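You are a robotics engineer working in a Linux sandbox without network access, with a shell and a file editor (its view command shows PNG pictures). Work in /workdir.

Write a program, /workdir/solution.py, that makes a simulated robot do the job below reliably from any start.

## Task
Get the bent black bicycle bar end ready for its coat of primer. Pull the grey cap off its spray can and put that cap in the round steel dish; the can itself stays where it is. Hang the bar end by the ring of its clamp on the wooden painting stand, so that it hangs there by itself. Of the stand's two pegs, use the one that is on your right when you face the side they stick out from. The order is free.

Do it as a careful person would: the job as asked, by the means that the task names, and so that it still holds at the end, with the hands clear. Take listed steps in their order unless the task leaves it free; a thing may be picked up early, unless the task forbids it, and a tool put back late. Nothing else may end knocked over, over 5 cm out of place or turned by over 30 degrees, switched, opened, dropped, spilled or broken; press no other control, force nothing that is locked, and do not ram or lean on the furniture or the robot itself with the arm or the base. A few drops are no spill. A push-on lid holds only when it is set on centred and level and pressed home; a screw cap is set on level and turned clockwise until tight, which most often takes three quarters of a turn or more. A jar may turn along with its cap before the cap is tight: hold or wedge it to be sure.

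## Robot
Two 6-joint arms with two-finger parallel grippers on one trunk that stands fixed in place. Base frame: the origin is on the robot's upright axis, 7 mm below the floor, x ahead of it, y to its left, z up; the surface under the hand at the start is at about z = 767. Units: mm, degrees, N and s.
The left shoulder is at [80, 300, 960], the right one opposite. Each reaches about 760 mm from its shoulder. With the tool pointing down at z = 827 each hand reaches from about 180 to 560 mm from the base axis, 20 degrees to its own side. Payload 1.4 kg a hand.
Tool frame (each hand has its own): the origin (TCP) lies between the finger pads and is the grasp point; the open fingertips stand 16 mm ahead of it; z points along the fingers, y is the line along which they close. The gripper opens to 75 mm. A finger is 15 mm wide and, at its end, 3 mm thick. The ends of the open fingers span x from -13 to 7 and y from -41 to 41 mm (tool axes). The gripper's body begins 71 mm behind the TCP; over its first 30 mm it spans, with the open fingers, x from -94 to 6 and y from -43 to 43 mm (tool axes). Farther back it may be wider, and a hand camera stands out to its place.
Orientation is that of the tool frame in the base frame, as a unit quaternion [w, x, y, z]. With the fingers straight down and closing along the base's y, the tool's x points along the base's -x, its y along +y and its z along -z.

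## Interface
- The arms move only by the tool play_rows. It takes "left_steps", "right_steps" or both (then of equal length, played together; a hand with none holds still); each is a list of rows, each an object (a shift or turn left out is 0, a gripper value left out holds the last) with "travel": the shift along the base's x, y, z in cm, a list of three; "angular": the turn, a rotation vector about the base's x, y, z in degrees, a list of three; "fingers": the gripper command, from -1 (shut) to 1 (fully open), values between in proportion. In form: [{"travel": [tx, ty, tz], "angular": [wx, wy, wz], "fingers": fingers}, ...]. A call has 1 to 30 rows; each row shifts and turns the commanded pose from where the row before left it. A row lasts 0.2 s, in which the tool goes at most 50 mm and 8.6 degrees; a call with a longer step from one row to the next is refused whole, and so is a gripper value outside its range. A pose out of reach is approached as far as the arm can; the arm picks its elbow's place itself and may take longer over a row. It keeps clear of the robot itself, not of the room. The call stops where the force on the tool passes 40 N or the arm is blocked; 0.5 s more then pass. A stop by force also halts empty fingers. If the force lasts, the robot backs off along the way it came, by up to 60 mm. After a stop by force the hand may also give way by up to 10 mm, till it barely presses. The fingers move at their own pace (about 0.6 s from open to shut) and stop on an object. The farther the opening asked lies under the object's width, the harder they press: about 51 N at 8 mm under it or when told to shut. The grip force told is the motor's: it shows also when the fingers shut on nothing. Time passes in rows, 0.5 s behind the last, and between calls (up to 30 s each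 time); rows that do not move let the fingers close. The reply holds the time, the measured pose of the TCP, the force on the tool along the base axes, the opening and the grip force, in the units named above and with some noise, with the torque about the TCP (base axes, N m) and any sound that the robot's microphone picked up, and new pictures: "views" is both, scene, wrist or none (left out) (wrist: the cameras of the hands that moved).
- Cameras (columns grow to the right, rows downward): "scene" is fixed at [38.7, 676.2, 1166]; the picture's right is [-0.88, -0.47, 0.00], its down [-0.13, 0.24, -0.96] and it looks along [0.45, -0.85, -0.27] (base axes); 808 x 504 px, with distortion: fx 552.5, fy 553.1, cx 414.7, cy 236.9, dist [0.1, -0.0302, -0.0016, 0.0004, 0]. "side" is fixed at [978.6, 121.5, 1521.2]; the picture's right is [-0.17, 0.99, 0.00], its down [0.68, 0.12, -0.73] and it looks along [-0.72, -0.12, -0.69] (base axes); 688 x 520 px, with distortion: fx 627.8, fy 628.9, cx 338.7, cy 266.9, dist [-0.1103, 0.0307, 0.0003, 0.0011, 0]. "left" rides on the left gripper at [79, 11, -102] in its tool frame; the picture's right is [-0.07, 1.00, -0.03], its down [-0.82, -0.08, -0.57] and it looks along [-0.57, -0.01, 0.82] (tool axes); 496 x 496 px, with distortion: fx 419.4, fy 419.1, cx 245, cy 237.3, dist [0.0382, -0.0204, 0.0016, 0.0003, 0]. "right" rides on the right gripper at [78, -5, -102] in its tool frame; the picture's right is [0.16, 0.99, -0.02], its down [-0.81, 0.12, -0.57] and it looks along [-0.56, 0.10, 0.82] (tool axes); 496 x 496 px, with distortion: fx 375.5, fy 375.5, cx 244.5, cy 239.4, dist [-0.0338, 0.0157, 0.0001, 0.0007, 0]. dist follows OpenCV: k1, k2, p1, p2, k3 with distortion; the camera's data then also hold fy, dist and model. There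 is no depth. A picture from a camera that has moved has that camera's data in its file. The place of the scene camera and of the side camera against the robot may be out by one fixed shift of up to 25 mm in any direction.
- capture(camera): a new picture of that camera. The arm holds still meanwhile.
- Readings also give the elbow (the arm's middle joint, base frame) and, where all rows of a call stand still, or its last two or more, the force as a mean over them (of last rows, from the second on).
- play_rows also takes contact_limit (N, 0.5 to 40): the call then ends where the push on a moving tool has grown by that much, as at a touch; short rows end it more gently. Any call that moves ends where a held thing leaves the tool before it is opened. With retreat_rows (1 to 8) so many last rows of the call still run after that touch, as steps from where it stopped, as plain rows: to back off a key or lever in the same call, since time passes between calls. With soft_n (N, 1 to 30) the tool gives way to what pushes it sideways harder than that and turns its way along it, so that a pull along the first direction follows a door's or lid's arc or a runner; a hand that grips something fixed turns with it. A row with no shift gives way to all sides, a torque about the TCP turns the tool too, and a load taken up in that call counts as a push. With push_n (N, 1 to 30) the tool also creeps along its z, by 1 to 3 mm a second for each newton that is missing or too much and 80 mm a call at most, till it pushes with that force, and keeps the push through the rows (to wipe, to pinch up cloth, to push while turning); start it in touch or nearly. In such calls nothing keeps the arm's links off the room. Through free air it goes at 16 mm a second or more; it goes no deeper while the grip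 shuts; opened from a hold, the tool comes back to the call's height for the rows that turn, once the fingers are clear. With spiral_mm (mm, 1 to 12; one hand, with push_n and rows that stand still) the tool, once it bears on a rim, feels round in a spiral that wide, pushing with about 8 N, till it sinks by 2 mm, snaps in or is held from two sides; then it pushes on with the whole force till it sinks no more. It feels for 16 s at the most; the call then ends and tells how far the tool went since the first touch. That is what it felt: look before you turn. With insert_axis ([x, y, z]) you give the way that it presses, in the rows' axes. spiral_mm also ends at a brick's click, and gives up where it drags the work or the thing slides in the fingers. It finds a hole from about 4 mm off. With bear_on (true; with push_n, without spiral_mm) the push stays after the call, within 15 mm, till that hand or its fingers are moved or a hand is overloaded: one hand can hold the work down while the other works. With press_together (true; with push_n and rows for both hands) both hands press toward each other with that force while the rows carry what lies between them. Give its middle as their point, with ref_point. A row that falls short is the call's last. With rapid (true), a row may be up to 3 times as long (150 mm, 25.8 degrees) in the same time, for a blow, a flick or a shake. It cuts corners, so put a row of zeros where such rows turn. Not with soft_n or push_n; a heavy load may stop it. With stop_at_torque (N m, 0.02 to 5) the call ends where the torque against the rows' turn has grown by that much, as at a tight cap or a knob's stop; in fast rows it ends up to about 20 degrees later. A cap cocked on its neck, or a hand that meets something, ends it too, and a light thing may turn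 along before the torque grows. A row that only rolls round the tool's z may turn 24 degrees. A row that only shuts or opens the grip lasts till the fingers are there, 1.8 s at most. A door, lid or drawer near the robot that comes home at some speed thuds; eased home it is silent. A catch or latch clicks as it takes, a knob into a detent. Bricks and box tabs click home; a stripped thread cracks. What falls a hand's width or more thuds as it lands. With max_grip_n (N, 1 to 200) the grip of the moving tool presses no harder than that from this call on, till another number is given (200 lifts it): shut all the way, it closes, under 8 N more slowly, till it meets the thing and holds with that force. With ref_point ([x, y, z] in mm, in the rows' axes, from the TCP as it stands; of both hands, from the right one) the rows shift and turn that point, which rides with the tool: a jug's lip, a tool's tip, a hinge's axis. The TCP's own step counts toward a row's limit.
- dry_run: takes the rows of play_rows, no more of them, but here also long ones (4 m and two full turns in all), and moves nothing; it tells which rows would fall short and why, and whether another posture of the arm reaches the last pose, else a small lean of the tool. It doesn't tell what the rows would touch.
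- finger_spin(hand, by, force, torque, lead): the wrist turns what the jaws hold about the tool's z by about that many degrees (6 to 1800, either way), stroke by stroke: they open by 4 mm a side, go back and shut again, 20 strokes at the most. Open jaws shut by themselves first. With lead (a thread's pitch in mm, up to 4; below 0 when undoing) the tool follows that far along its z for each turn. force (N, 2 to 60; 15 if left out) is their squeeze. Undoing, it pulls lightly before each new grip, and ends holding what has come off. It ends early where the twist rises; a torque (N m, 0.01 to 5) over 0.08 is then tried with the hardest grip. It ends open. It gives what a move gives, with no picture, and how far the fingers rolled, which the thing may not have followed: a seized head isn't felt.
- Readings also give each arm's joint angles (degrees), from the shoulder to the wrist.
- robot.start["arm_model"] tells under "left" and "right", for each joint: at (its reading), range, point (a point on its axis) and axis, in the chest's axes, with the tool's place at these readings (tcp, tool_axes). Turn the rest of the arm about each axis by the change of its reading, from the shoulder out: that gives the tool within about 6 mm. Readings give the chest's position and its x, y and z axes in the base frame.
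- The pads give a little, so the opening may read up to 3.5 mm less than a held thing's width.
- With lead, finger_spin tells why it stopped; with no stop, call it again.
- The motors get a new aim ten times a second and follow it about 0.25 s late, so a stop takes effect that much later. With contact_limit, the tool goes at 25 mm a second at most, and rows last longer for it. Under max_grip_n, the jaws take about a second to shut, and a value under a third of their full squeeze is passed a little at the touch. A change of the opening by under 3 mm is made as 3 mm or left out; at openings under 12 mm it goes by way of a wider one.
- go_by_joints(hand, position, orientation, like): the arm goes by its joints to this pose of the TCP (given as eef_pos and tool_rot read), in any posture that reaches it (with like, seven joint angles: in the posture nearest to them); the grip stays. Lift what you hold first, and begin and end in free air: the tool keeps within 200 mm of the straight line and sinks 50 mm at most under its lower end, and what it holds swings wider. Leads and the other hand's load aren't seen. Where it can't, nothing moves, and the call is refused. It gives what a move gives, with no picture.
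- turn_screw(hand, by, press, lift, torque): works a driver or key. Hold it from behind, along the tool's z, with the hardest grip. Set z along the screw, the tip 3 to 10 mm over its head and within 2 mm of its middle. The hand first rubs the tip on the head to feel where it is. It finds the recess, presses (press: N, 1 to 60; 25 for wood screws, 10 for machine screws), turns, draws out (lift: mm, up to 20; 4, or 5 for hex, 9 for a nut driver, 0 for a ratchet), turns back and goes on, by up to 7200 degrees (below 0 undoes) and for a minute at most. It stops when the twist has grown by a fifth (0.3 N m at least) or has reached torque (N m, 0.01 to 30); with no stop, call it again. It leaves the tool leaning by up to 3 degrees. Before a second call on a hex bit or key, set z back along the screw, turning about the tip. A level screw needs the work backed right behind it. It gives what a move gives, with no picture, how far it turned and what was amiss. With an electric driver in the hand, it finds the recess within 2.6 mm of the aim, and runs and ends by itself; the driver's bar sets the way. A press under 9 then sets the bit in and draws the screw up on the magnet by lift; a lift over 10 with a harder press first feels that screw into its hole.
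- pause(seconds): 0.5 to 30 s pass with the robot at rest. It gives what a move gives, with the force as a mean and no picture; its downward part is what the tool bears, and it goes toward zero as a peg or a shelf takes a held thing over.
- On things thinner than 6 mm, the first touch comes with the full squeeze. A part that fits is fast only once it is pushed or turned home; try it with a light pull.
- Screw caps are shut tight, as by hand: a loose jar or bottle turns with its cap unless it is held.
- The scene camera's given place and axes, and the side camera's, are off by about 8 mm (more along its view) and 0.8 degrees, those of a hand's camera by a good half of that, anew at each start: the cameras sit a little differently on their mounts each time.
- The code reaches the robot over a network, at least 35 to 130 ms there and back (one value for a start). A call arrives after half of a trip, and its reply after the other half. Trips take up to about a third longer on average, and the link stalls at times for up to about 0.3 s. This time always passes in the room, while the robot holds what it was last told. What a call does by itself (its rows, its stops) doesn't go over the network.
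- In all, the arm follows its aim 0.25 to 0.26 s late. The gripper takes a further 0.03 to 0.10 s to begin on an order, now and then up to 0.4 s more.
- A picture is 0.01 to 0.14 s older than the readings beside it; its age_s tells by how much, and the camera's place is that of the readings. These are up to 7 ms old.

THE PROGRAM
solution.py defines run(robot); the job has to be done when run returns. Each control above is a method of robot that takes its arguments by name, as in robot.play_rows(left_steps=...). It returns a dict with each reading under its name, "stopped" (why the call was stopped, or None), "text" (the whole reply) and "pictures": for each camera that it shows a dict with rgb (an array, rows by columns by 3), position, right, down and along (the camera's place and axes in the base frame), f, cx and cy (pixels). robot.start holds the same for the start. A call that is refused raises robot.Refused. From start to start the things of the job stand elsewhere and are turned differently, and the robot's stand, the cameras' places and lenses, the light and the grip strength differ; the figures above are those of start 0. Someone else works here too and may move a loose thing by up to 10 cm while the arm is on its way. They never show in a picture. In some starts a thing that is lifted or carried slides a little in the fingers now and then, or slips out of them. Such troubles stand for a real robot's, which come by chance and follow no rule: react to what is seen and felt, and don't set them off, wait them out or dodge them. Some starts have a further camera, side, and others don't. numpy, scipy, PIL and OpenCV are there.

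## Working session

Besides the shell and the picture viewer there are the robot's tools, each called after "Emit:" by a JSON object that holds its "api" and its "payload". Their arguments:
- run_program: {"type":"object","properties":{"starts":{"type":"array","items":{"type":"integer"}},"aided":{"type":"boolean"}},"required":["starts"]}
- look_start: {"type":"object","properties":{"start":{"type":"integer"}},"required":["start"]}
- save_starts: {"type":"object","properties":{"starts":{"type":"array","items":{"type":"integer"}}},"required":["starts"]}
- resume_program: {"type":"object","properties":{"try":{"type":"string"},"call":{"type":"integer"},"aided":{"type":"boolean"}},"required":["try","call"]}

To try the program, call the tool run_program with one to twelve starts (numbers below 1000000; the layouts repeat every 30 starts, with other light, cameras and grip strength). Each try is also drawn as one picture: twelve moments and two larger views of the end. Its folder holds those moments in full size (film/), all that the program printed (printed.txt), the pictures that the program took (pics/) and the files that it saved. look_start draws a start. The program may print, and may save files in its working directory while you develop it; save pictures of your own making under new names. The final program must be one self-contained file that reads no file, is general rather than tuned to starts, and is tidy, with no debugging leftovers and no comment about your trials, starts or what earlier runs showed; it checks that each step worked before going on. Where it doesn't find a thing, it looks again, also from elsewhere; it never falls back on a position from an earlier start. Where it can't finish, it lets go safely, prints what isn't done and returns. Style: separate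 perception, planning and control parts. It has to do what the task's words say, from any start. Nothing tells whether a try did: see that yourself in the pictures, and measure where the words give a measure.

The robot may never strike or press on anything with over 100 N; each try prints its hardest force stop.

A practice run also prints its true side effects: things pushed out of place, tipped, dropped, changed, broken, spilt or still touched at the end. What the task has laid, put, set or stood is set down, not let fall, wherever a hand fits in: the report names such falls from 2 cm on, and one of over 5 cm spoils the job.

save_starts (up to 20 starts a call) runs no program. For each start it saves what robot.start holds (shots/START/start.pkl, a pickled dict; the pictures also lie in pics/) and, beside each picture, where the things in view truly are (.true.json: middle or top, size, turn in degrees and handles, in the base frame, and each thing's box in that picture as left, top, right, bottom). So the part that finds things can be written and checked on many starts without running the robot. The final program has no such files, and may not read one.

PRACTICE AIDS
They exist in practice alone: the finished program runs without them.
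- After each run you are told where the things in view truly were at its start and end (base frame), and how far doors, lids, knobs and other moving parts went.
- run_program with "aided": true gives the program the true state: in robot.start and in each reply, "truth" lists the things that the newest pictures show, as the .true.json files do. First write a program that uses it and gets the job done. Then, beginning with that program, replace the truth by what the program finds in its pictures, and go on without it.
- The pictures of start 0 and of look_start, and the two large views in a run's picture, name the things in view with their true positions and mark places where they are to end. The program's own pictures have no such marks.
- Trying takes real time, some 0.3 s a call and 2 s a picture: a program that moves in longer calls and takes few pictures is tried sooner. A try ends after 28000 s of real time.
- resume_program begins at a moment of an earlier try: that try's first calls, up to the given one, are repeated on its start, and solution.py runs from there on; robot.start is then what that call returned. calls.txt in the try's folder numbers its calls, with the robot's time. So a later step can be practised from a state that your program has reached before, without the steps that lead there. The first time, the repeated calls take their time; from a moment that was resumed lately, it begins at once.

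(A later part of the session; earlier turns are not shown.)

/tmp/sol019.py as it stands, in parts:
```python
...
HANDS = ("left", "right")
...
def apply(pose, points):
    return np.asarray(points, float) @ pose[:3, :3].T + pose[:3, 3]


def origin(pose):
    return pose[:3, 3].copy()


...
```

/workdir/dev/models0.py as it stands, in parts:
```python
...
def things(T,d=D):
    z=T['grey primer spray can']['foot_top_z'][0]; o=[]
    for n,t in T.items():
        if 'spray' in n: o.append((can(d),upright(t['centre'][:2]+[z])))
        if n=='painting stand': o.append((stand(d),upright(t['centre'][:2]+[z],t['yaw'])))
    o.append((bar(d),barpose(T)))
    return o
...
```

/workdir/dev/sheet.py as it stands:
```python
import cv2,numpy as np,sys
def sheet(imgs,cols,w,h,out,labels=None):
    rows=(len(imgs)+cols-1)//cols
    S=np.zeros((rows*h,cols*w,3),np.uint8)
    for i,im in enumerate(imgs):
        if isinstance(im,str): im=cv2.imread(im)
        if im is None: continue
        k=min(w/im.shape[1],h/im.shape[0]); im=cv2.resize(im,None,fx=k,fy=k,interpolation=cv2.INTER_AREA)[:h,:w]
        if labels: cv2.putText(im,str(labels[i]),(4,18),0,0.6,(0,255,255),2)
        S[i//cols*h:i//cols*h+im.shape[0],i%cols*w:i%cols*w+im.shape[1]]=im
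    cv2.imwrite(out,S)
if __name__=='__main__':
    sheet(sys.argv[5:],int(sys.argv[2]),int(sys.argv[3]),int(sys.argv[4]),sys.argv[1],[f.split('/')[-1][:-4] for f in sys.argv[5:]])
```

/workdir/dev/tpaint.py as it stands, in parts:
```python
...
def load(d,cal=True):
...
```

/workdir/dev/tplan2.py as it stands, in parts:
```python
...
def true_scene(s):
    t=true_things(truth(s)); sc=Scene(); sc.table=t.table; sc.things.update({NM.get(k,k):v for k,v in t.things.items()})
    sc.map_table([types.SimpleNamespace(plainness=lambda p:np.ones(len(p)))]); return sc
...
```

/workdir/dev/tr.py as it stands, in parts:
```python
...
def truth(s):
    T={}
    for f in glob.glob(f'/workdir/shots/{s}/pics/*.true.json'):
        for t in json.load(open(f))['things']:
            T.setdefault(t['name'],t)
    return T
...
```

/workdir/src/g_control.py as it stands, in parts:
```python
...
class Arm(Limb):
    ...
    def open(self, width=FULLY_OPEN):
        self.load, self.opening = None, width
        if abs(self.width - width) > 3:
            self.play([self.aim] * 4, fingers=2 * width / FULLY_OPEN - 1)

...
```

Emit:
{"api": "run_program", "payload": {"starts": [143,144,145,146,147,148], "aided": true}}

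```text
start 143: the program ran to its end; ended at 240 s after 63 calls; force stops 0; side effects: grey primer can cap was let fall 3 cm into its place; picture: runs/020_start143/film.png
truly, at the start (base frame, mm): grey primer spray can middle [492.0, 43.0, 853.0], turned -40.0 degrees; grey primer can cap middle [492.0, 43.0, 945.0], turned -40.0 degrees; steel parts dish middle [369.0, -210.0, 787.0], turned -47.0 degrees; right bar end middle [494.0, 216.0, 780.0], turned 178.0 degrees; right dowel top [641.0, -111.0, 1026.0], turned -160.0 degrees; gloss blue spray can middle [576.0, 353.0, 853.0], turned -129.0 degrees; gloss blue can cap middle [576.0, 353.0, 945.0], turned -129.0 degrees; bar of polishing compound middle [421.0, -504.0, 778.0], turned -91.0 degrees; gloss red spray can middle [568.0, 466.0, 853.0], turned -58.0 degrees; pinch bolt middle [583.0, 185.0, 787.0], turned 178.0 degrees; polishing mop middle [609.0, -350.0, 789.0], turned -102.0 degrees; gloss red can cap middle [568.0, 466.0, 945.0], turned -58.0 degrees; hex key middle [341.0, -555.0, 768.0], turned -147.0 degrees; painting stand middle [707.0, -87.0, 911.0], turned -160.0 degrees; blue rag middle [767.0, 218.0, 767.0], its own corners [[686.0, 286.0, 767.0], [699.0, 137.0, 767.0], [848.0, 150.0, 767.0], [835.0, 298.0, 767.0]], 100% lying open
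truly, at the end (base frame, mm): grey primer spray can middle [492.0, 43.0, 853.0], turned -40.0 degrees; grey primer can cap middle [502.0, 60.0, 944.0], turned -39.0 degrees; steel parts dish middle [369.0, -210.0, 787.0], turned -47.0 degrees; right bar end middle [494.0, 216.0, 780.0], turned 178.0 degrees; right dowel top [641.0, -111.0, 1026.0], turned -160.0 degrees; gloss blue can cap middle [576.0, 353.0, 945.0], turned -129.0 degrees; gloss red can cap middle [568.0, 466.0, 945.0], turned -58.0 degrees; bar of polishing compound middle [421.0, -504.0, 778.0], turned -91.0 degrees; hex key middle [341.0, -555.0, 768.0], turned -147.0 degrees; gloss blue spray can middle [576.0, 353.0, 853.0], turned -129.0 degrees; gloss red spray can middle [568.0, 466.0, 853.0], turned -58.0 degrees; sanding block middle [351.0, -645.0, 781.0], turned -147.0 degrees; polishing mop middle [609.0, -350.0, 789.0], turned -102.0 degrees; pinch bolt middle [583.0, 185.0, 787.0], turned 178.0 degrees
truly, parts that move: table vice screw turns from -634 (shut) to 2336 (open) degrees: 0 at the start, 0 to 0 on the way, 0 at the end
Setback in putting the grey cap in the dish: the cap slipped from the fingers.
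Setback in putting the grey cap in the dish: there is no free way for the right arm.
Setback in putting the grey cap in the dish: there is no free way for the right arm.
Setback in putting the grey cap in the dish: there is no free way for the right arm.
Setback in putting the grey cap in the dish: there is no free way for the right arm.
Setback in putting the grey cap in the dish: there is no free way for the right arm.
Setback in hanging the bar end on the right peg: there is no free way for the right arm.
Setback in hanging the bar end on the right peg: there is no free way for the right arm.
Setback in hanging the bar end on the right peg: there is no free way for the right arm.
Setback in hanging the bar end on the right peg: there is no free way for the right arm.
Setback in hanging the bar end on the right peg: there is no free way for the right arm.
Setback in hanging the bar end on the right peg: there is no free way for the right arm.
Not done: putting the grey cap in the dish; hanging the bar end on the right peg.

start 144: the program ran to its end; ended at 952 s after 323 calls; force stops 0; side effects: none; picture: runs/020_start144/film.png
truly, at the start (base frame, mm): grey primer spray can middle [584.0, -66.0, 838.0], turned 104.0 degrees; grey primer can cap middle [584.0, -66.0, 929.0], turned 104.0 degrees; steel parts dish middle [595.0, -229.0, 772.0], turned -120.0 degrees; right bar end middle [394.0, 205.0, 765.0], turned -135.0 degrees; right dowel top [707.0, 97.0, 1011.0], turned -117.0 degrees; pinch bolt middle [478.0, 249.0, 771.0], turned -135.0 degrees; gloss blue spray can middle [370.0, 383.0, 838.0], turned -46.0 degrees; gloss blue can cap middle [370.0, 383.0, 929.0], turned -46.0 degrees; blue rag middle [588.0, 411.0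, 751.0], its own corners [[482.0, 408.0, 751.0], [590.0, 305.0, 751.0], [693.0, 413.0, 751.0], [586.0, 516.0, 751.0]], 100% lying open; gloss red spray can middle [268.0, 466.0, 838.0], turned -40.0 degrees; gloss red can cap middle [268.0, 466.0, 929.0], turned -40.0 degrees; painting stand middle [738.0, 160.0, 895.0], turned -117.0 degrees; hex key middle [727.0, -405.0, 753.0], turned -26.0 degrees; bar of polishing compound middle [805.0, -352.0, 763.0], turned -45.0 degrees; polishing mop middle [816.0, -193.0, 773.0], turned -45.0 degrees
truly, at the end (base frame, mm): grey primer spray can middle [584.0, -66.0, 838.0], turned 104.0 degrees; grey primer can cap middle [661.0, -35.0, 773.0], turned 103.0 degrees; steel parts dish middle [595.0, -229.0, 772.0], turned -120.0 degrees; right bar end middle [689.0, 109.0, 931.0], turned 126.0 degrees; right dowel top [707.0, 97.0, 1011.0], turned -117.0 degrees; gloss blue can cap middle [370.0, 383.0, 929.0], turned -46.0 degrees; gloss red can cap middle [268.0, 466.0, 929.0], turned -40.0 degrees; gloss blue spray can middle [370.0, 383.0, 838.0], turned -46.0 degrees; gloss red spray can middle [268.0, 466.0, 838.0], turned -40.0 degrees; blue rag middle [588.0, 411.0, 751.0], its own corners [[482.0, 408.0, 751.0], [590.0, 305.0, 751.0], [693.0, 413.0, 751.0], [586.0, 516.0, 751.0]], 100% lying open; grey primer spray nozzle middle [584.0, -66.0, 935.0], slid to -0.0 (shut 0.0, open 3.0)
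truly, parts that move: grey primer spray nozzle slides from 0 (shut) to 3 (open) mm: -0 at the start, -0 to -0 on the way, -0 at the end
Setback in putting the grey cap in the dish: the cap slipped from the fingers.
Setback in putting the grey cap in the dish: the cap lies out of reach.
Setback in putting the grey cap in the dish: the cap lies out of reach.
Setback in putting the grey cap in the dish: the cap lies out of reach.
Setback in putting the grey cap in the dish: the cap lies out of reach.
Setback in putting the grey cap in the dish: the cap lies out of reach.
Setback in hanging the bar end on the right peg: FAULT flipped.
Setback in hanging the bar end on the right peg: the bar end cannot be hung as it lies in the hand.
Not done: putting the grey cap in the dish.

start 145: the program ran to its end; ended at 893 s after 271 calls; force stops 1, the hardest at 40 N; side effects: primer can/cap on the floor; picture: runs/020_start145/film.png
truly, at the start (base frame, mm): grey primer spray can middle [330.0, -72.0, 839.0], turned -135.0 degrees; grey primer can cap middle [330.0, -72.0, 930.0], turned -135.0 degrees; steel parts dish middle [370.0, -256.0, 773.0], turned 154.0 degrees; right bar end middle [501.0, 260.0, 766.0], turned 174.0 degrees; right dowel top [634.0, -44.0, 1012.0], turned -161.0 degrees; polishing mop middle [512.0, -294.0, 774.0], turned -93.0 degrees; bar of polishing compound middle [384.0, -427.0, 764.0], turned -88.0 degrees; gloss blue spray can middle [580.0, 399.0, 839.0], turned -125.0 degrees; gloss blue can cap middle [580.0, 399.0, 930.0], turned -125.0 degrees; pinch bolt middle [587.0, 222.0, 772.0], turned 174.0 degrees; gloss red spray can middle [590.0, 505.0, 839.0], turned -38.0 degrees; gloss red can cap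 middle [590.0, 505.0, 930.0], turned -38.0 degrees; sanding block middle [428.0, -573.0, 766.0], turned -91.0 degrees; painting stand middle [701.0, -22.0, 896.0], turned -161.0 degrees; blue rag middle [780.0, 257.0, 752.0], its own corners [[703.0, 330.0, 752.0], [707.0, 180.0, 752.0], [856.0, 185.0, 752.0], [853.0, 333.0, 752.0]], 100% lying open; table vice screw middle [800.0, -417.0, 943.0], turned to 0.0 degrees (shut -634.0, open 2336.0)
truly, at the end (base frame, mm): grey primer spray can middle [330.0, -72.0, 839.0], turned -135.0 degrees; grey primer can cap middle [1403.0, -564.0, 24.0], turned -85.0 degrees; steel parts dish middle [370.0, -256.0, 773.0], turned 154.0 degrees; right bar end middle [636.0, -44.0, 930.0], turned 65.0 degrees; right dowel top [634.0, -44.0, 1012.0], turned -161.0 degrees; hex key middle [304.0, -393.0, 754.0], turned 108.0 degrees; bar of polishing compound middle [384.0, -427.0, 764.0], turned -88.0 degrees; gloss blue can cap middle [580.0, 399.0, 930.0], turned -125.0 degrees; grey primer spray nozzle middle [330.0, -72.0, 936.0], slid to -0.0 (shut 0.0, open 3.0); gloss red can cap middle [590.0, 505.0, 930.0], turned -38.0 degrees; gloss blue spray can middle [580.0, 399.0, 839.0], turned -125.0 degrees; sanding block middle [428.0, -573.0, 766.0], turned -91.0 degrees; polishing mop middle [512.0, -294.0, 774.0], turned -93.0 degrees; gloss red spray can middle [590.0, 505.0, 839.0], turned -38.0 degrees
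truly, parts that move: table vice screw turns from -634 (shut) to 2336 (open) degrees: 0 at the start, 0 to 0 on the way, 0 at the end; grey primer spray nozzle slides from 0 (shut) to 3 (open) mm: -0 at the start, -0 to -0 on the way, -0 at the end; table crank turns from 0 (shut) to 8000 (open) degrees: -0 at the start, -0 to -0 on the way, -0 at the end; filter door turns from 0 (shut) to 110 (open) degrees: 0 at the start, 0 to 0 on the way, -0 at the end; dust drawer slides from 0 (shut) to 90 (open) mm: 0 at the start, 0 to 0 on the way, 0 at the end; drill table slides from 0 (shut) to 200 (open) mm: -0 at the start, -0 to -0 on the way, -0 at the end; table vice jaw slides from -7 (shut) to 26 (open) mm: 0 at the start, 0 to 0 on the way, 0 at the end; extractor switch turns from 0 (shut) to 50 (open) degrees: -0 at the start, -0 to -0 on the way, -0 at the end
Setback in putting the grey cap in the dish: the right hand lost what it held.
Setback in putting the grey cap in the dish: the right arm did not finish a move: stopped in row 28 (right hand): the force on the tool passed its limit at 40 N (the readings are from after the stop); the commanded pose is now the measured one.
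Setback in putting the grey cap in the dish: the cap lies out of reach.
Setback in putting the grey cap in the dish: the right arm did not finish a move: stopped in row 26 (right hand): the arm was blocked (forearm on something outside); the commanded pose is now the measured one.
Setback in putting the grey cap in the dish: the cap lies out of reach.
Setback in putting the grey cap in the dish: the right arm did not finish a move: stopped in row 15 (right hand): the arm was blocked; the commanded pose is now the measured one.
Not done: putting the grey cap in the dish.

start 146: the program ran to its end; ended at 561 s after 204 calls; force stops 0; side effects: none; picture: runs/020_start146/film.png
truly, at the start (base frame, mm): grey primer spray can middle [453.0, -87.0, 841.0], turned -21.0 degrees; grey primer can cap middle [453.0, -87.0, 933.0], turned -21.0 degrees; steel parts dish middle [607.0, -222.0, 774.0], turned -97.0 degrees; right bar end middle [444.0, 173.0, 768.0], turned -135.0 degrees; right dowel top [735.0, 61.0, 1014.0], turned -116.0 degrees; gloss blue spray can middle [400.0, 324.0, 841.0], turned -104.0 degrees; gloss blue can cap middle [400.0, 324.0, 933.0], turned -104.0 degrees; pinch bolt middle [528.0, 216.0, 775.0], turned -135.0 degrees; blue rag middle [617.0, 374.0, 755.0], its own corners [[511.0, 364.0, 755.0], [626.0, 269.0, 755.0], [721.0, 383.0, 755.0], [608.0, 478.0, 755.0]], 100% lying open; gloss red spray can middle [312.0, 417.0, 841.0], turned -30.0 degrees; gloss red can cap middle [312.0, 417.0, 933.0], turned -30.0 degrees; painting stand middle [765.0, 124.0, 899.0], turned -116.0 degrees; hex key middle [764.0, -422.0, 756.0], turned -38.0 degrees
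truly, at the end (base frame, mm): grey primer spray can middle [453.0, -88.0, 841.0], turned -21.0 degrees; grey primer can cap middle [399.0, 15.0, 776.0], turned -126.0 degrees; steel parts dish middle [607.0, -222.0, 774.0], turned -97.0 degrees; right bar end middle [727.0, 68.0, 933.0], turned 107.0 degrees; right dowel top [735.0, 61.0, 1014.0], turned -116.0 degrees; gloss red can cap middle [312.0, 417.0, 933.0], turned -30.0 degrees; gloss blue can cap middle [400.0, 324.0, 933.0], turned -104.0 degrees; gloss red spray can middle [312.0, 417.0, 841.0], turned -30.0 degrees; gloss blue spray can middle [400.0, 324.0, 841.0], turned -104.0 degrees; grey primer spray nozzle middle [453.0, -88.0, 939.0], slid to -0.0 (shut 0.0, open 3.0)
truly, parts that move: grey primer spray nozzle slides from 0 (shut) to 3 (open) mm: -0 at the start, -0 to -0 on the way, -0 at the end
Setback in putting the grey cap in the dish: the dish is out of the right arm's reach.
Setback in putting the grey cap in the dish: the dish is out of reach.
Setback in putting the grey cap in the dish: the dish is out of reach.
Setback in putting the grey cap in the dish: the dish is out of reach.
Setback in putting the grey cap in the dish: the dish is out of reach.
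Setback in putting the grey cap in the dish: the dish is out of reach.
Setback in hanging the bar end on the right peg: the hands find no room to pass the bar end.
Not done: putting the grey cap in the dish.

start 147: the program ran to its end; ended at 507 s after 178 calls; force stops 0; side effects: none; picture: runs/020_start147/film.png
truly, at the start (base frame, mm): grey primer spray can middle [452.0, 30.0, 845.0], turned 34.0 degrees; grey primer can cap middle [452.0, 30.0, 936.0], turned 34.0 degrees; steel parts dish middle [387.0, -105.0, 777.0], turned 70.0 degrees; right bar end middle [521.0, 194.0, 772.0], turned 170.0 degrees; right dowel top [650.0, -93.0, 1018.0], turned -168.0 degrees; gloss blue spray can middle [599.0, 348.0, 845.0], turned -150.0 degrees; hex key middle [321.0, -444.0, 760.0], turned -104.0 degrees; gloss blue can cap middle [599.0, 348.0, 936.0], turned -150.0 degrees; bar of polishing compound middle [407.0, -489.0, 770.0], turned -96.0 degrees; polishing mop middle [587.0, -310.0, 780.0], turned -55.0 degrees; gloss red spray can middle [603.0, 450.0, 845.0], turned -151.0 degrees; gloss red can cap middle [603.0, 450.0, 936.0], turned -151.0 degrees; pinch bolt middle [605.0, 151.0, 778.0], turned 170.0 degrees; sanding block middle [430.0, -656.0, 772.0], turned -123.0 degrees; painting stand middle [718.0, -78.0, 902.0], turned -168.0 degrees; blue rag middle [788.0, 202.0, 758.0], its own corners [[711.0, 274.0, 758.0], [715.0, 125.0, 758.0], [864.0, 130.0, 758.0], [860.0, 278.0, 758.0]], 100% lying open
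truly, at the end (base frame, mm): grey primer spray can middle [452.0, 30.0, 845.0], turned 33.0 degrees; grey primer can cap middle [389.0, -109.0, 793.0], turned 23.0 degrees; steel parts dish middle [387.0, -105.0, 777.0], turned 70.0 degrees; right bar end middle [647.0, -71.0, 938.0], turned 57.0 degrees; right dowel top [650.0, -93.0, 1018.0], turned -168.0 degrees; hex key middle [321.0, -444.0, 760.0], turned -104.0 degrees; gloss blue can cap middle [599.0, 348.0, 936.0], turned -150.0 degrees; bar of polishing compound middle [407.0, -489.0, 770.0], turned -96.0 degrees; gloss red can cap middle [603.0, 450.0, 936.0], turned -151.0 degrees; gloss blue spray can middle [599.0, 348.0, 845.0], turned -150.0 degrees; gloss red spray can middle [603.0, 450.0, 845.0], turned -151.0 degrees; grey primer spray nozzle middle [452.0, 30.0, 942.0], slid to -0.0 (shut 0.0, open 3.0); polishing mop middle [587.0, -310.0, 780.0], turned -55.0 degrees; sanding block middle [430.0, -656.0, 772.0], turned -123.0 degrees
truly, parts that move: grey primer spray nozzle slides from 0 (shut) to 3 (open) mm: -0 at the start, -0 to -0 on the way, -0 at the end; table vice screw turns from -634 (shut) to 2336 (open) degrees: 0 at the start, 0 to 0 on the way, 0 at the end; drill table slides from 0 (shut) to 200 (open) mm: -0 at the start, -0 to -0 on the way, -0 at the end
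The job is done.

start 148: the program ran to its end; ended at 1063 s after 377 calls; force stops 0; side effects: none; picture: runs/020_start148/film.png
truly, at the start (base frame, mm): grey primer spray can middle [448.0, 12.0, 848.0], turned -58.0 degrees; grey primer can cap middle [448.0, 12.0, 940.0], turned -58.0 degrees; steel parts dish middle [356.0, -257.0, 782.0], turned 72.0 degrees; right bar end middle [447.0, 257.0, 775.0], turned -175.0 degrees; right dowel top [607.0, -41.0, 1021.0], turned -159.0 degrees; gloss blue spray can middle [511.0, 400.0, 848.0], turned -57.0 degrees; gloss blue can cap middle [511.0, 400.0, 940.0], turned -57.0 degrees; bar of polishing compound middle [416.0, -441.0, 773.0], turned -86.0 degrees; pinch bolt middle [539.0, 236.0, 781.0], turned -175.0 degrees; hex key middle [337.0, -455.0, 763.0], turned -76.0 degrees; polishing mop middle [579.0, -344.0, 784.0], turned -49.0 degrees; gloss red spray can middle [518.0, 522.0, 848.0], turned -27.0 degrees; sanding block middle [384.0, -606.0, 776.0], turned -89.0 degrees; blue rag middle [724.0, 280.0, 762.0], its own corners [[639.0, 344.0, 762.0], [660.0, 196.0, 762.0], [808.0, 217.0, 762.0], [788.0, 363.0, 762.0]], 100% lying open; painting stand middle [672.0, -16.0, 906.0], turned -159.0 degrees
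truly, at the end (base frame, mm): grey primer spray can middle [448.0, 11.0, 848.0], turned -60.0 degrees; grey primer can cap middle [458.0, -6.0, 939.0], turned -72.0 degrees; steel parts dish middle [356.0, -257.0, 782.0], turned 72.0 degrees; right bar end middle [446.0, 178.0, 775.0], turned -150.0 degrees; right dowel top [607.0, -41.0, 1021.0], turned -159.0 degrees; gloss blue can cap middle [511.0, 400.0, 940.0], turned -57.0 degrees; gloss red can cap middle [518.0, 522.0, 940.0], turned -27.0 degrees; hex key middle [337.0, -455.0, 763.0], turned -76.0 degrees; gloss blue spray can middle [511.0, 400.0, 848.0], turned -57.0 degrees; bar of polishing compound middle [416.0, -441.0, 773.0], turned -86.0 degrees; gloss red spray can middle [518.0, 522.0, 848.0], turned -27.0 degrees; sanding block middle [384.0, -606.0, 776.0], turned -89.0 degrees; pinch bolt middle [538.0, 199.0, 781.0], turned -150.0 degrees; polishing mop middle [579.0, -344.0, 784.0], turned -49.0 degrees
truly, parts that move: grey primer spray nozzle slides from 0 (shut) to 3 (open) mm: -0 at the start, -0 to -0 on the way, -0 at the end
Setback in putting the grey cap in the dish: the cap slipped from the fingers.
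Setback in putting the grey cap in the dish: something holds the right hand back.
Setback in putting the grey cap in the dish: something holds the right hand back.
Setback in putting the grey cap in the dish: something holds the right hand back.
Setback in putting the grey cap in the dish: something holds the right hand back.
Setback in putting the grey cap in the dish: something holds the right hand back.
Setback in hanging the bar end on the right peg: the bar end cannot be hung as it lies in the hand.
Setback in hanging the bar end on the right peg: what the left hand holds does not show.
Setback in hanging the bar end on the right peg: what the left hand holds does not show.
Setback in hanging the bar end on the right peg: what the left hand holds does not show.
Setback in hanging the bar end on the right peg: what the left hand holds does not show.
Setback in hanging the bar end on the right peg: the left hand lost what it held.
Not done: putting the grey cap in the dish; hanging the bar end on the right peg.
```

```bash
cd /workdir/runs; p(){ echo == $1; sed -n "/$2/,\$p" 020_start$1/log.txt | grep -vE "^   (pull|slow)" | sed -E 's/ +/ /g; s/\[ /[/g' | head -$3 | cut -c1-130; }; p 148 FAULT 20; p 148 "PLAN bar" 42; p 145 FAULT 12
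```

```text
== 148
#55 WARN FAULT F [470.9 26.9 1000.1]
#56 SETBACK the cap slipped from the fingers
#64 see r cap False 0.17/1.00 [450.5 11.7 941. ] d [0. 0. 0.] tilt 0.2 v16 
#67 see l cap True 0.59/1.00 [458.3 -0.8 945. ] d [7.8 -12.5 4.1] tilt 19.0 v17 
#70 see r cap True 0.73/0.95 [463.8 -4.2 938.1] d [5.4 -3.3 -6.9] tilt 29.1 v18 confirm
#72 see r dish True 0.79/1.00 [356.6 -259.9 758.9] d [1.5 -0.3 0.3] tilt 0.5 v19 
 settle r 1 [-0.3 0.4 -0.5]
#75 see r cap True 0.80/0.82 [461.7 -3.5 939.6] d [-2. 0.7 1.5] tilt 30.2 v20 
 move r [2.6 -0.8 11.8]
 move r [3.1 -0.2 10.6]
 move r [3.4 -0.2 9.6]
 move r [2.9 -0.4 9. ]
 move r [2.7 -0.5 8.9]
 move r [2.4 -0.5 8.7]
#81 SETBACK something holds the right hand back
 move r [-8.8 1.4 -14.5]
#84 see r cap True 0.73/0.95 [462.1 -5.3 937.1] d [0.4 -1.7 -2.5] tilt 30.4 v21 
#86 see r dish True 0.80/1.00 [356.6 -260.6 758.5] d [-0. -0.6 -0.4] tilt 0.5 v22 
 settle r 1 [-0.5 -0.4 -1.3]
#89 see r cap True 0.78/0.85 [460.8 -5.7 939.1] d [-1.3 -0.5 2. ] tilt 30.9 v23 
== 148
PLAN bar left [74. 0. 4.] lean,tilt [0. 0.] via None
 settle l 1 [-0.5 -0.3 -0.1]
#136 see l bar end True 0.76/0.81 [517. 235.6 775.4] d [-2.1 2. 0.6] tilt 2.6 v35 
 settle l 1 [0.5 0. -0. ]
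#139 see l bar end True 0.75/0.83 [517. 235.5 776. ] d [-0.1 0.2 0.9] tilt 2.4 v36 
 settle l 1 [-0.3 0. -0.6]
 move l [0.4 0.1 0.3]
 move l [-0. -0.6 3.7]
#145 CLOSE l 21.2 [443.3 228.7 775.9]
 move l [0.6 -0.3 -6.5]
#147 load 0.77/0.35 [0.7 -0.6 -0.4] [-0.6 1.2 -0.2] z1.1 v37
#147 SETBACK the bar end cannot be hung as it lies in the hand
#149 load 0.79/0.35 [-0. 0. 0.] [-0. -0. -0.] z1.1 v38
 settle l 1 [-0.2 -0.7 1.2]
 move l [0.7 -0.1 8. ]
#157 see r stand True 0.72/0.67 [676. -16.1 760.3] d [-1. 2.6 0.4] tilt 0.3 v39 
#161 see l bar end True 0.78/1.00 [467.4 175. 773.3] d [2.8 -0.1 -6.3] tilt 2.4 v40 
PLAN bar left [74. -1.4 4.8] lean,tilt [-16. 0.] via None
 settle l 1 [0.5 -0.7 -0.4]
#164 see l bar end True 0.75/0.81 [464.4 177.1 779.5] d [-2.9 2.7 7.4] tilt 1.3 v41 
 settle l 2 [0.4 -0.6 -0.6]
#168 see l bar end True 0.77/0.83 [464.1 177.4 778.5] d [-0.2 0.3 -0.8] tilt 1.2 v42 
 settle l 1 [0.4 0.6 0.8]
 move l [0. 0.2 1.4]
 move l [-1.1 0.5 3.9]
#174 CLOSE l 21.2 [390.1 191.3 781.1]
#176 load 0.81/0.37 [-0.8 -0.5 0.2] [-1.5 -1.1 -0.2] z5.9 v43
#178 load 0.70/0.23 [-1.3 0.8 3.7] [0.2 2.2 -1.1] z6.6 v44
PLAN 30 20 0 45 [array([208.7, 277.1, 16.1]), array([319.4, 135.4, -68.5])]
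 settle l 3 [-0.4 -0.6 -0.5]
#188 load 0.67/0.09 [0.7 0.1 0.7] [-0.1 0.4 0. ] z6.8 v45
#188 REL 2 ring [-1.3 -40. -0.4] dload [-0.7 -0.3 0. ] [1. -0.9 0.5] dpeg [-1.5 0.7 -0. ] v46 0.68/0.10 0.00/0.00 v47 0.67/0.59 0.
 truth-est bolt-dowel [0.3 0.7 -1.6]
 settle l 3 [0.1 0.3 0.7]
 settle l 1 [-0.7 -0.2 0.3]
#197 load 0.00/0.00 [0. 0. 0.] [0. 0. 0.] z8.1 v49
#197 SETBACK what the left hand holds does not show
#201 load 0.79/0.44 [0.7 0.6 -1.1] [-0.9 0.4 -0.3] z6.4 v50
 settle l 1 [1.2 0.7 -1.4]
 move l [2.2 -0.9 8.6]
#209 see r stand True 0.73/0.66 [675.4 -15.2 760.1] d [1.4 0.4 -0.1] tilt 0.3 v51 
#213 see l bar end True 0.75/1.00 [526.8 188.1 774.4] d [2.9 -2.5 -6. ] tilt 2.6 v52 
== 145
#71 WARN FAULT drop [347.4 -149.1 978.9]
#72 HEARD thud, thud, thud [1.7, 1.1, 0.7]
#73 SETBACK the right hand lost what it held
#76 see r cap False 0.09/1.00 [347.4 -147.9 772.9] d [0. 0. 0.] tilt 0.0 v16 
#79 see l cap False 0.11/0.61 [347.4 -147.9 772.9] d [0. 0. 0.] tilt 0.0 v17 
#82 see r cap False 0.06/0.85 [347.4 -147.9 772.9] d [0. 0. 0.] tilt 0.0 v18 
#86 see l cap False 0.06/0.48 [347.4 -147.9 772.9] d [0. 0. 0.] tilt 0.0 v19 
#90 see r cap True 0.53/1.00 [812.1 -673.6 786.1] d [464.7 -525.7 13.1] tilt 87.8 v20 
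#92 see r cap True 0.54/1.00 [749.7 -729.6 783.2] d [-62.3 -56. -2.8] tilt 89.3 v21 confirm
#95 see r cap True 0.55/1.00 [764.4 -715.4 785.6] d [-47.7 -41.8 -0.4] tilt 85.2 v22 confirm
#97 see r cap False 0.28/1.00 [824. -692.1 786.7] d [0. 0. 0.] tilt 87.3 v23 confirm
#100 see r cap True 0.58/1.00 [759.5 -706.1 787.6] d [-64.5 -14.1 0.9] tilt 88.8 v24 confirm
```

```bash
cd /workdir/runs; python3 ../dev/sheet.py /tmp/s.png 3 400 400 020_start148/v{18,20,44,45,47,49}*
```

```text
(no output)
```

View /tmp/s.png

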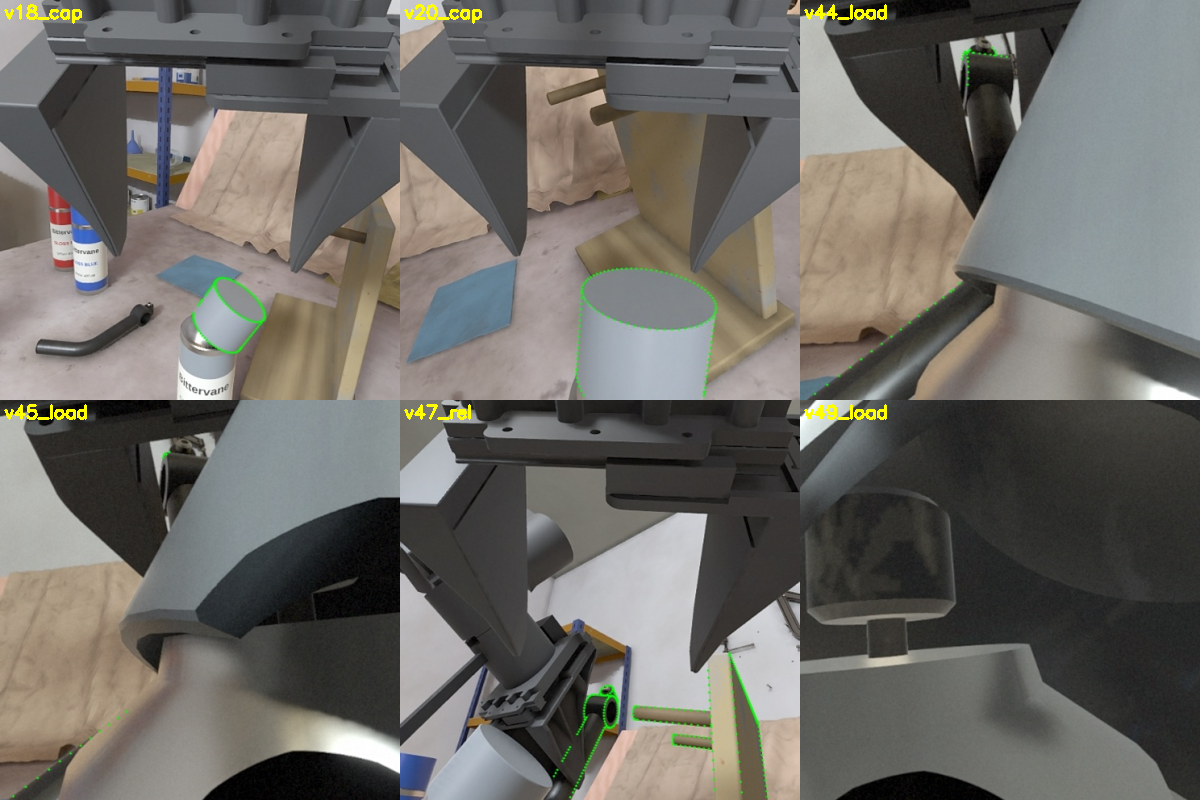

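```bash
cd /workdir/runs; p(){ echo == $1; sed -n "/$2/,\$p" 020_start$1/log.txt | grep -vE "^   (slow)" | sed -E 's/ +/ /g; s/\[ /[/g' | head -$3 | cut -c1-130; }; p 143 "HEARD" 6; p 145 "#100 see" 14; python3 - <<'E'
import pickle
st,c=pickle.load(open('020_start145/calls.pkl','rb'))
for i,(n,k,r,_) in enumerate(c):
    if n=='play_rows' and r['stopped']: print(i,r['right_eef_pos'],r['right_elbow'],r['right_joint angles'],r['right_force'])
st,c=pickle.load(open('020_start143/calls.pkl','rb'))
for i,(n,k,r,_) in list(enumerate(c))[-6:]: print(i,list(k),r['right_eef_pos'],r['left_eef_pos'],r['right_gripper_width'],r['left_gripper_width'])
E
python3 ../dev/sheet.py /tmp/s.png 2 600 400 020_start145/film/*0{4,5}*.png 2>&1 | tail -1; ls 020_start145/film | head -30 | tr '\n' ' '
```

```text
== 143
#54 HEARD pop [0.2, -0.3, -1.1]
#55 WARN FAULT F [510.3 32.8 993.2]
#56 SETBACK the cap slipped from the fingers
#61 SETBACK there is no free way for the right arm
#61 SETBACK there is no free way for the right arm
#61 SETBACK there is no free way for the right arm
== 145
#100 see r cap True 0.58/1.00 [759.5 -706.1 787.6] d [-64.5 -14.1 0.9] tilt 88.8 v24 confirm
#102 see r cap True 0.55/1.00 [299.4 -373.6 781.3] d [-48. -225.6 8.4] tilt 85.7 v25 
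#105 see r cap False 0.11/1.00 [299.4 -373.6 781.3] d [0. 0. 0.] tilt 85.7 v26 confirm
#109 see l cap False 0.20/1.00 [299.4 -373.6 781.3] d [0. 0. 0.] tilt 85.7 v27 confirm
#113 see r cap False 0.00/0.00 [347.4 -147.9 772.9] d [0. 0. 0.] tilt 0.0 v28 
#115 see r cap False 0.04/0.31 [347.4 -147.9 772.9] d [0. 0. 0.] tilt 0.0 v29 
#117 see r cap True 0.60/0.67 [837.7 -668.1 777.9] d [490.4 -520.1 5. ] tilt 2.8 v30 
#119 see r cap True 0.62/1.00 [833.7 -720.6 777.6] d [-4. -52.5 -0.3] tilt 87.5 v31 confirm
#121 SETBACK the right arm did not finish a move: stopped in row 28 (right hand): the force on the tool passed its limit at 40 N (
#124 see r cap False 0.10/1.00 [347.4 -147.9 772.9] d [0. 0. 0.] tilt 0.0 v32 
#127 see l cap False 0.11/0.60 [347.4 -147.9 772.9] d [0. 0. 0.] tilt 0.0 v33 
#130 see r cap False 0.05/0.85 [347.4 -147.9 772.9] d [0. 0. 0.] tilt 0.0 v34 
#134 see l cap False 0.04/0.49 [347.4 -147.9 772.9] d [0. 0. 0.] tilt 0.0 v35 
#138 see r cap True 0.55/1.00 [800.9 -697.2 782.2] d [453.5 -549.2 9.3] tilt 89.1 v36 
120 [511.0, -638.5, 908.3] [200.1, -459.0, 1142.1] [-48.6, 46.6, 0.0, 70.0, 26.7, 36.8, -45.3] [0.7, -0.7, 1.0]
179 [651.7, -577.3, 899.8] [268.0, -418.1, 1106.0] [-29.4, 56.4, 0.0, 55.0, 15.4, 67.5, -19.3] [-11.1, 10.8, -2.1]
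199 [615.3, -616.2, 882.8] [261.2, -411.9, 1120.0] [-29.2, 52.8, 0.0, 63.5, 11.6, 92.1, 2.0] [-0.9, 1.1, -0.1]
57 ['left_steps'] [483.4, 45.0, 907.0] [496.3, 43.1, 1006.9] 64.6 75.0
58 ['right_steps'] [482.4, 45.1, 903.8] [496.3, 43.1, 1006.9] 74.6 75.0
59 ['right_steps'] [477.5, -16.0, 902.2] [496.3, 43.1, 1006.9] 74.6 75.0
60 ['left_steps'] [477.5, -16.0, 902.2] [281.2, 367.3, 1059.9] 74.6 75.0
61 ['right_steps'] [501.6, -183.6, 1083.3] [281.2, 367.3, 1059.9] 74.6 75.0
62 ['right_steps'] [278.7, -373.9, 1066.3] [281.2, 367.3, 1059.9] 74.6 75.0
00_0s.png 01_29s.png 02_56s.png 03_134s.png 04_170s.png 05_216s.png 06_275s.png 07_353s.png 08_438s.png 09_585s.png 10_727s.png 11_893s.png 
```

```bash
cd /workdir/runs; python3 ../dev/sheet.py /tmp/s.png 2 600 420 020_start145/film/0{7,9}*.png 020_start145/v{30,31}*
```

```text
(no output)
```

View /tmp/s.png

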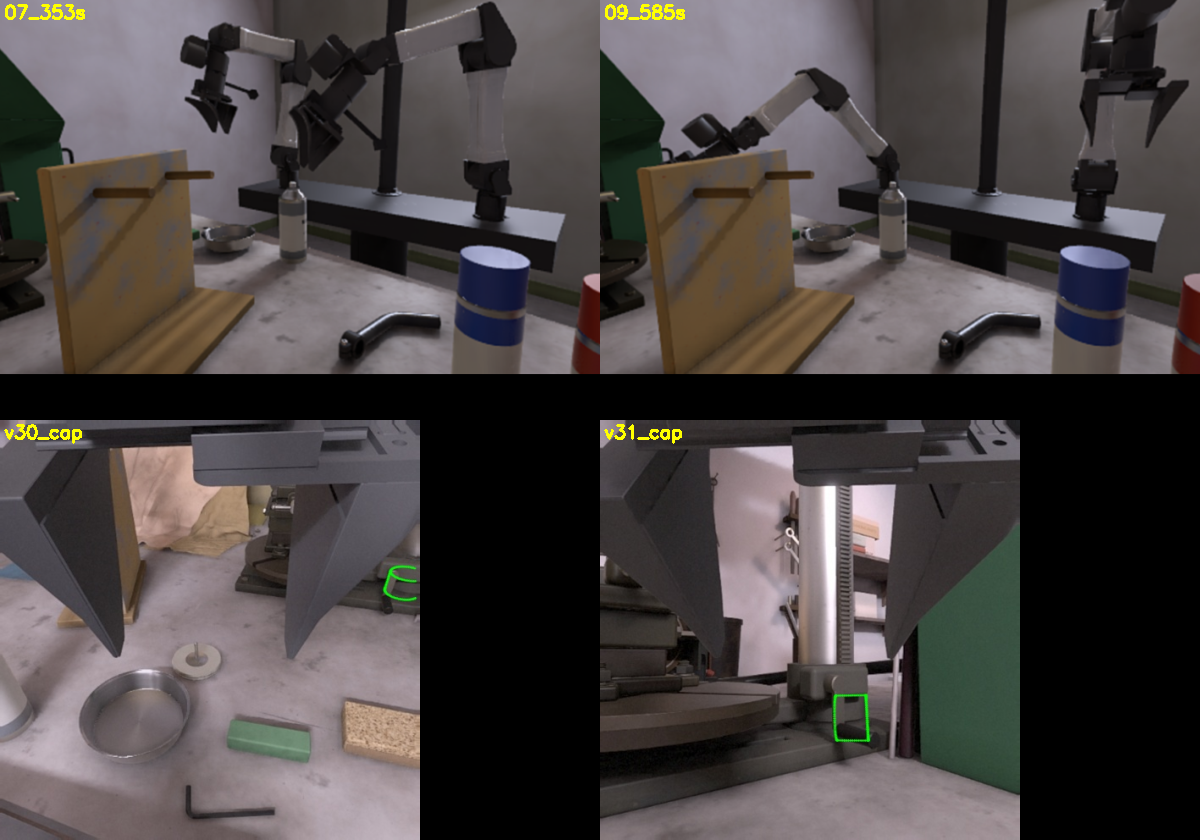

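```bash
cd /workdir/dev; cat > /tmp/a.py <<'E'
import sys; sys.path.insert(0,'/workdir/dev')
from tplan2 import *
import glob,pickle,collections
def hull(sc):
    feet=[apply(t.pose,origin(s.pose))[:2] for t in sc.things.values() for s in t.shape.solids]
    return cv2.convexHull(np.float32(feet+[(300,420),(300,-420),(0,420),(0,-420)]))
names=collections.defaultdict(list)
for s in range(30):
    sc=true_scene(s); H=hull(sc)
    for n,t in truth(s).items():
        c=t.get('centre') or t.get('top')
        names[n].append((round(-cv2.pointPolygonTest(H,tuple(map(float,c[:2])),True)),s,c[2]-sc.table,t.get('size')))
for n,v in names.items():
    if 'can' not in n: print(n,len(v),sorted(v)[:2])
out=[]
for d in sorted(glob.glob('/workdir/runs/01[78]*')):
    s=int(d.split('start')[-1])%30; sc=true_scene(s); H=hull(sc); st,calls=pickle.load(open(d+'/calls.pkl','rb'))
    P=np.array([r[h+'_eef_pos'] for n,k,r,_ in calls if n=='play_rows' for h in HANDS])
    D=np.array([-cv2.pointPolygonTest(H,tuple(p[:2]),True) for p in P]); i=D.argmax(); out.append('%d:%d%s'%(s,D[i],P[i].astype(int)))
print(*out)
E
python3 /tmp/a.py
```

```text
steel parts dish 30 [(-213, 27, 20.0, [149.0, 146.0, 40.0]), (-192, 3, 20.0, [158.0, 154.0, 39.0])]
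right bar end 30 [(-183, 12, 14.0, [196.0, 83.0, 33.0]), (-180, 2, 14.0, [196.0, 83.0, 33.0])]
right dowel 30 [(-78, 4, 261.0, [12.0, 80.0]), (-76, 25, 261.0, [12.0, 80.0])]
bar of polishing compound 29 [(59, 25, 13.0, [100.0, 30.0, 25.0]), (68, 4, 13.0, [100.0, 30.0, 25.0])]
pinch bolt 29 [(-110, 12, 20.0, [9.0, 9.0, 23.0]), (-109, 2, 21.0, [9.0, 9.0, 23.0])]
polishing mop 27 [(8, 18, 23.0, [82.0, 82.0, 46.0]), (23, 4, 23.0, [82.0, 82.0, 46.0])]
hex key 28 [(-18, 25, 3.0, [95.0, 36.0, 5.0]), (-6, 8, 2.0, [95.0, 36.0, 5.0])]
sanding block 23 [(173, 11, 15.0, [110.0, 62.0, 30.0]), (182, 18, 15.0, [110.0, 62.0, 30.0])]
blue rag 27 [(83, 16, 0.0, None), (84, 0, 1.0, None)]
painting stand 25 [(-45, 20, 145.0, [280.0, 150.0, 290.0]), (-44, 2, 145.0, [280.0, 150.0, 290.0])]
table vice screw 3 [(313, 2, 191.0, None), (316, 3, 192.0, None)]
masking tape 1 [(307, 11, 12.0, [107.0, 107.0, 24.0])]
1:66[ 581 -252 1026] 2:4[ 492 -295  954] 3:-27[ 591 -182 1009] 5:-14[ 397 -302  884] 6:22[ 527 -295  969] 8:14[ 451 -287 1012] 4:-29[ 245 -390 1035] 10:-9[ 490 -287  995] 11:12[ 483 -251 1021] 12:4[ 490 -302 1038] 13:3[ 551 -272  955] 14:6[ 492 -310 1038] 15:10[ 511 -308  971] 16:-27[ 396 -301 1034] 17:0[ 566 -223 1013] 18:4[ 444 -315 1030]
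```

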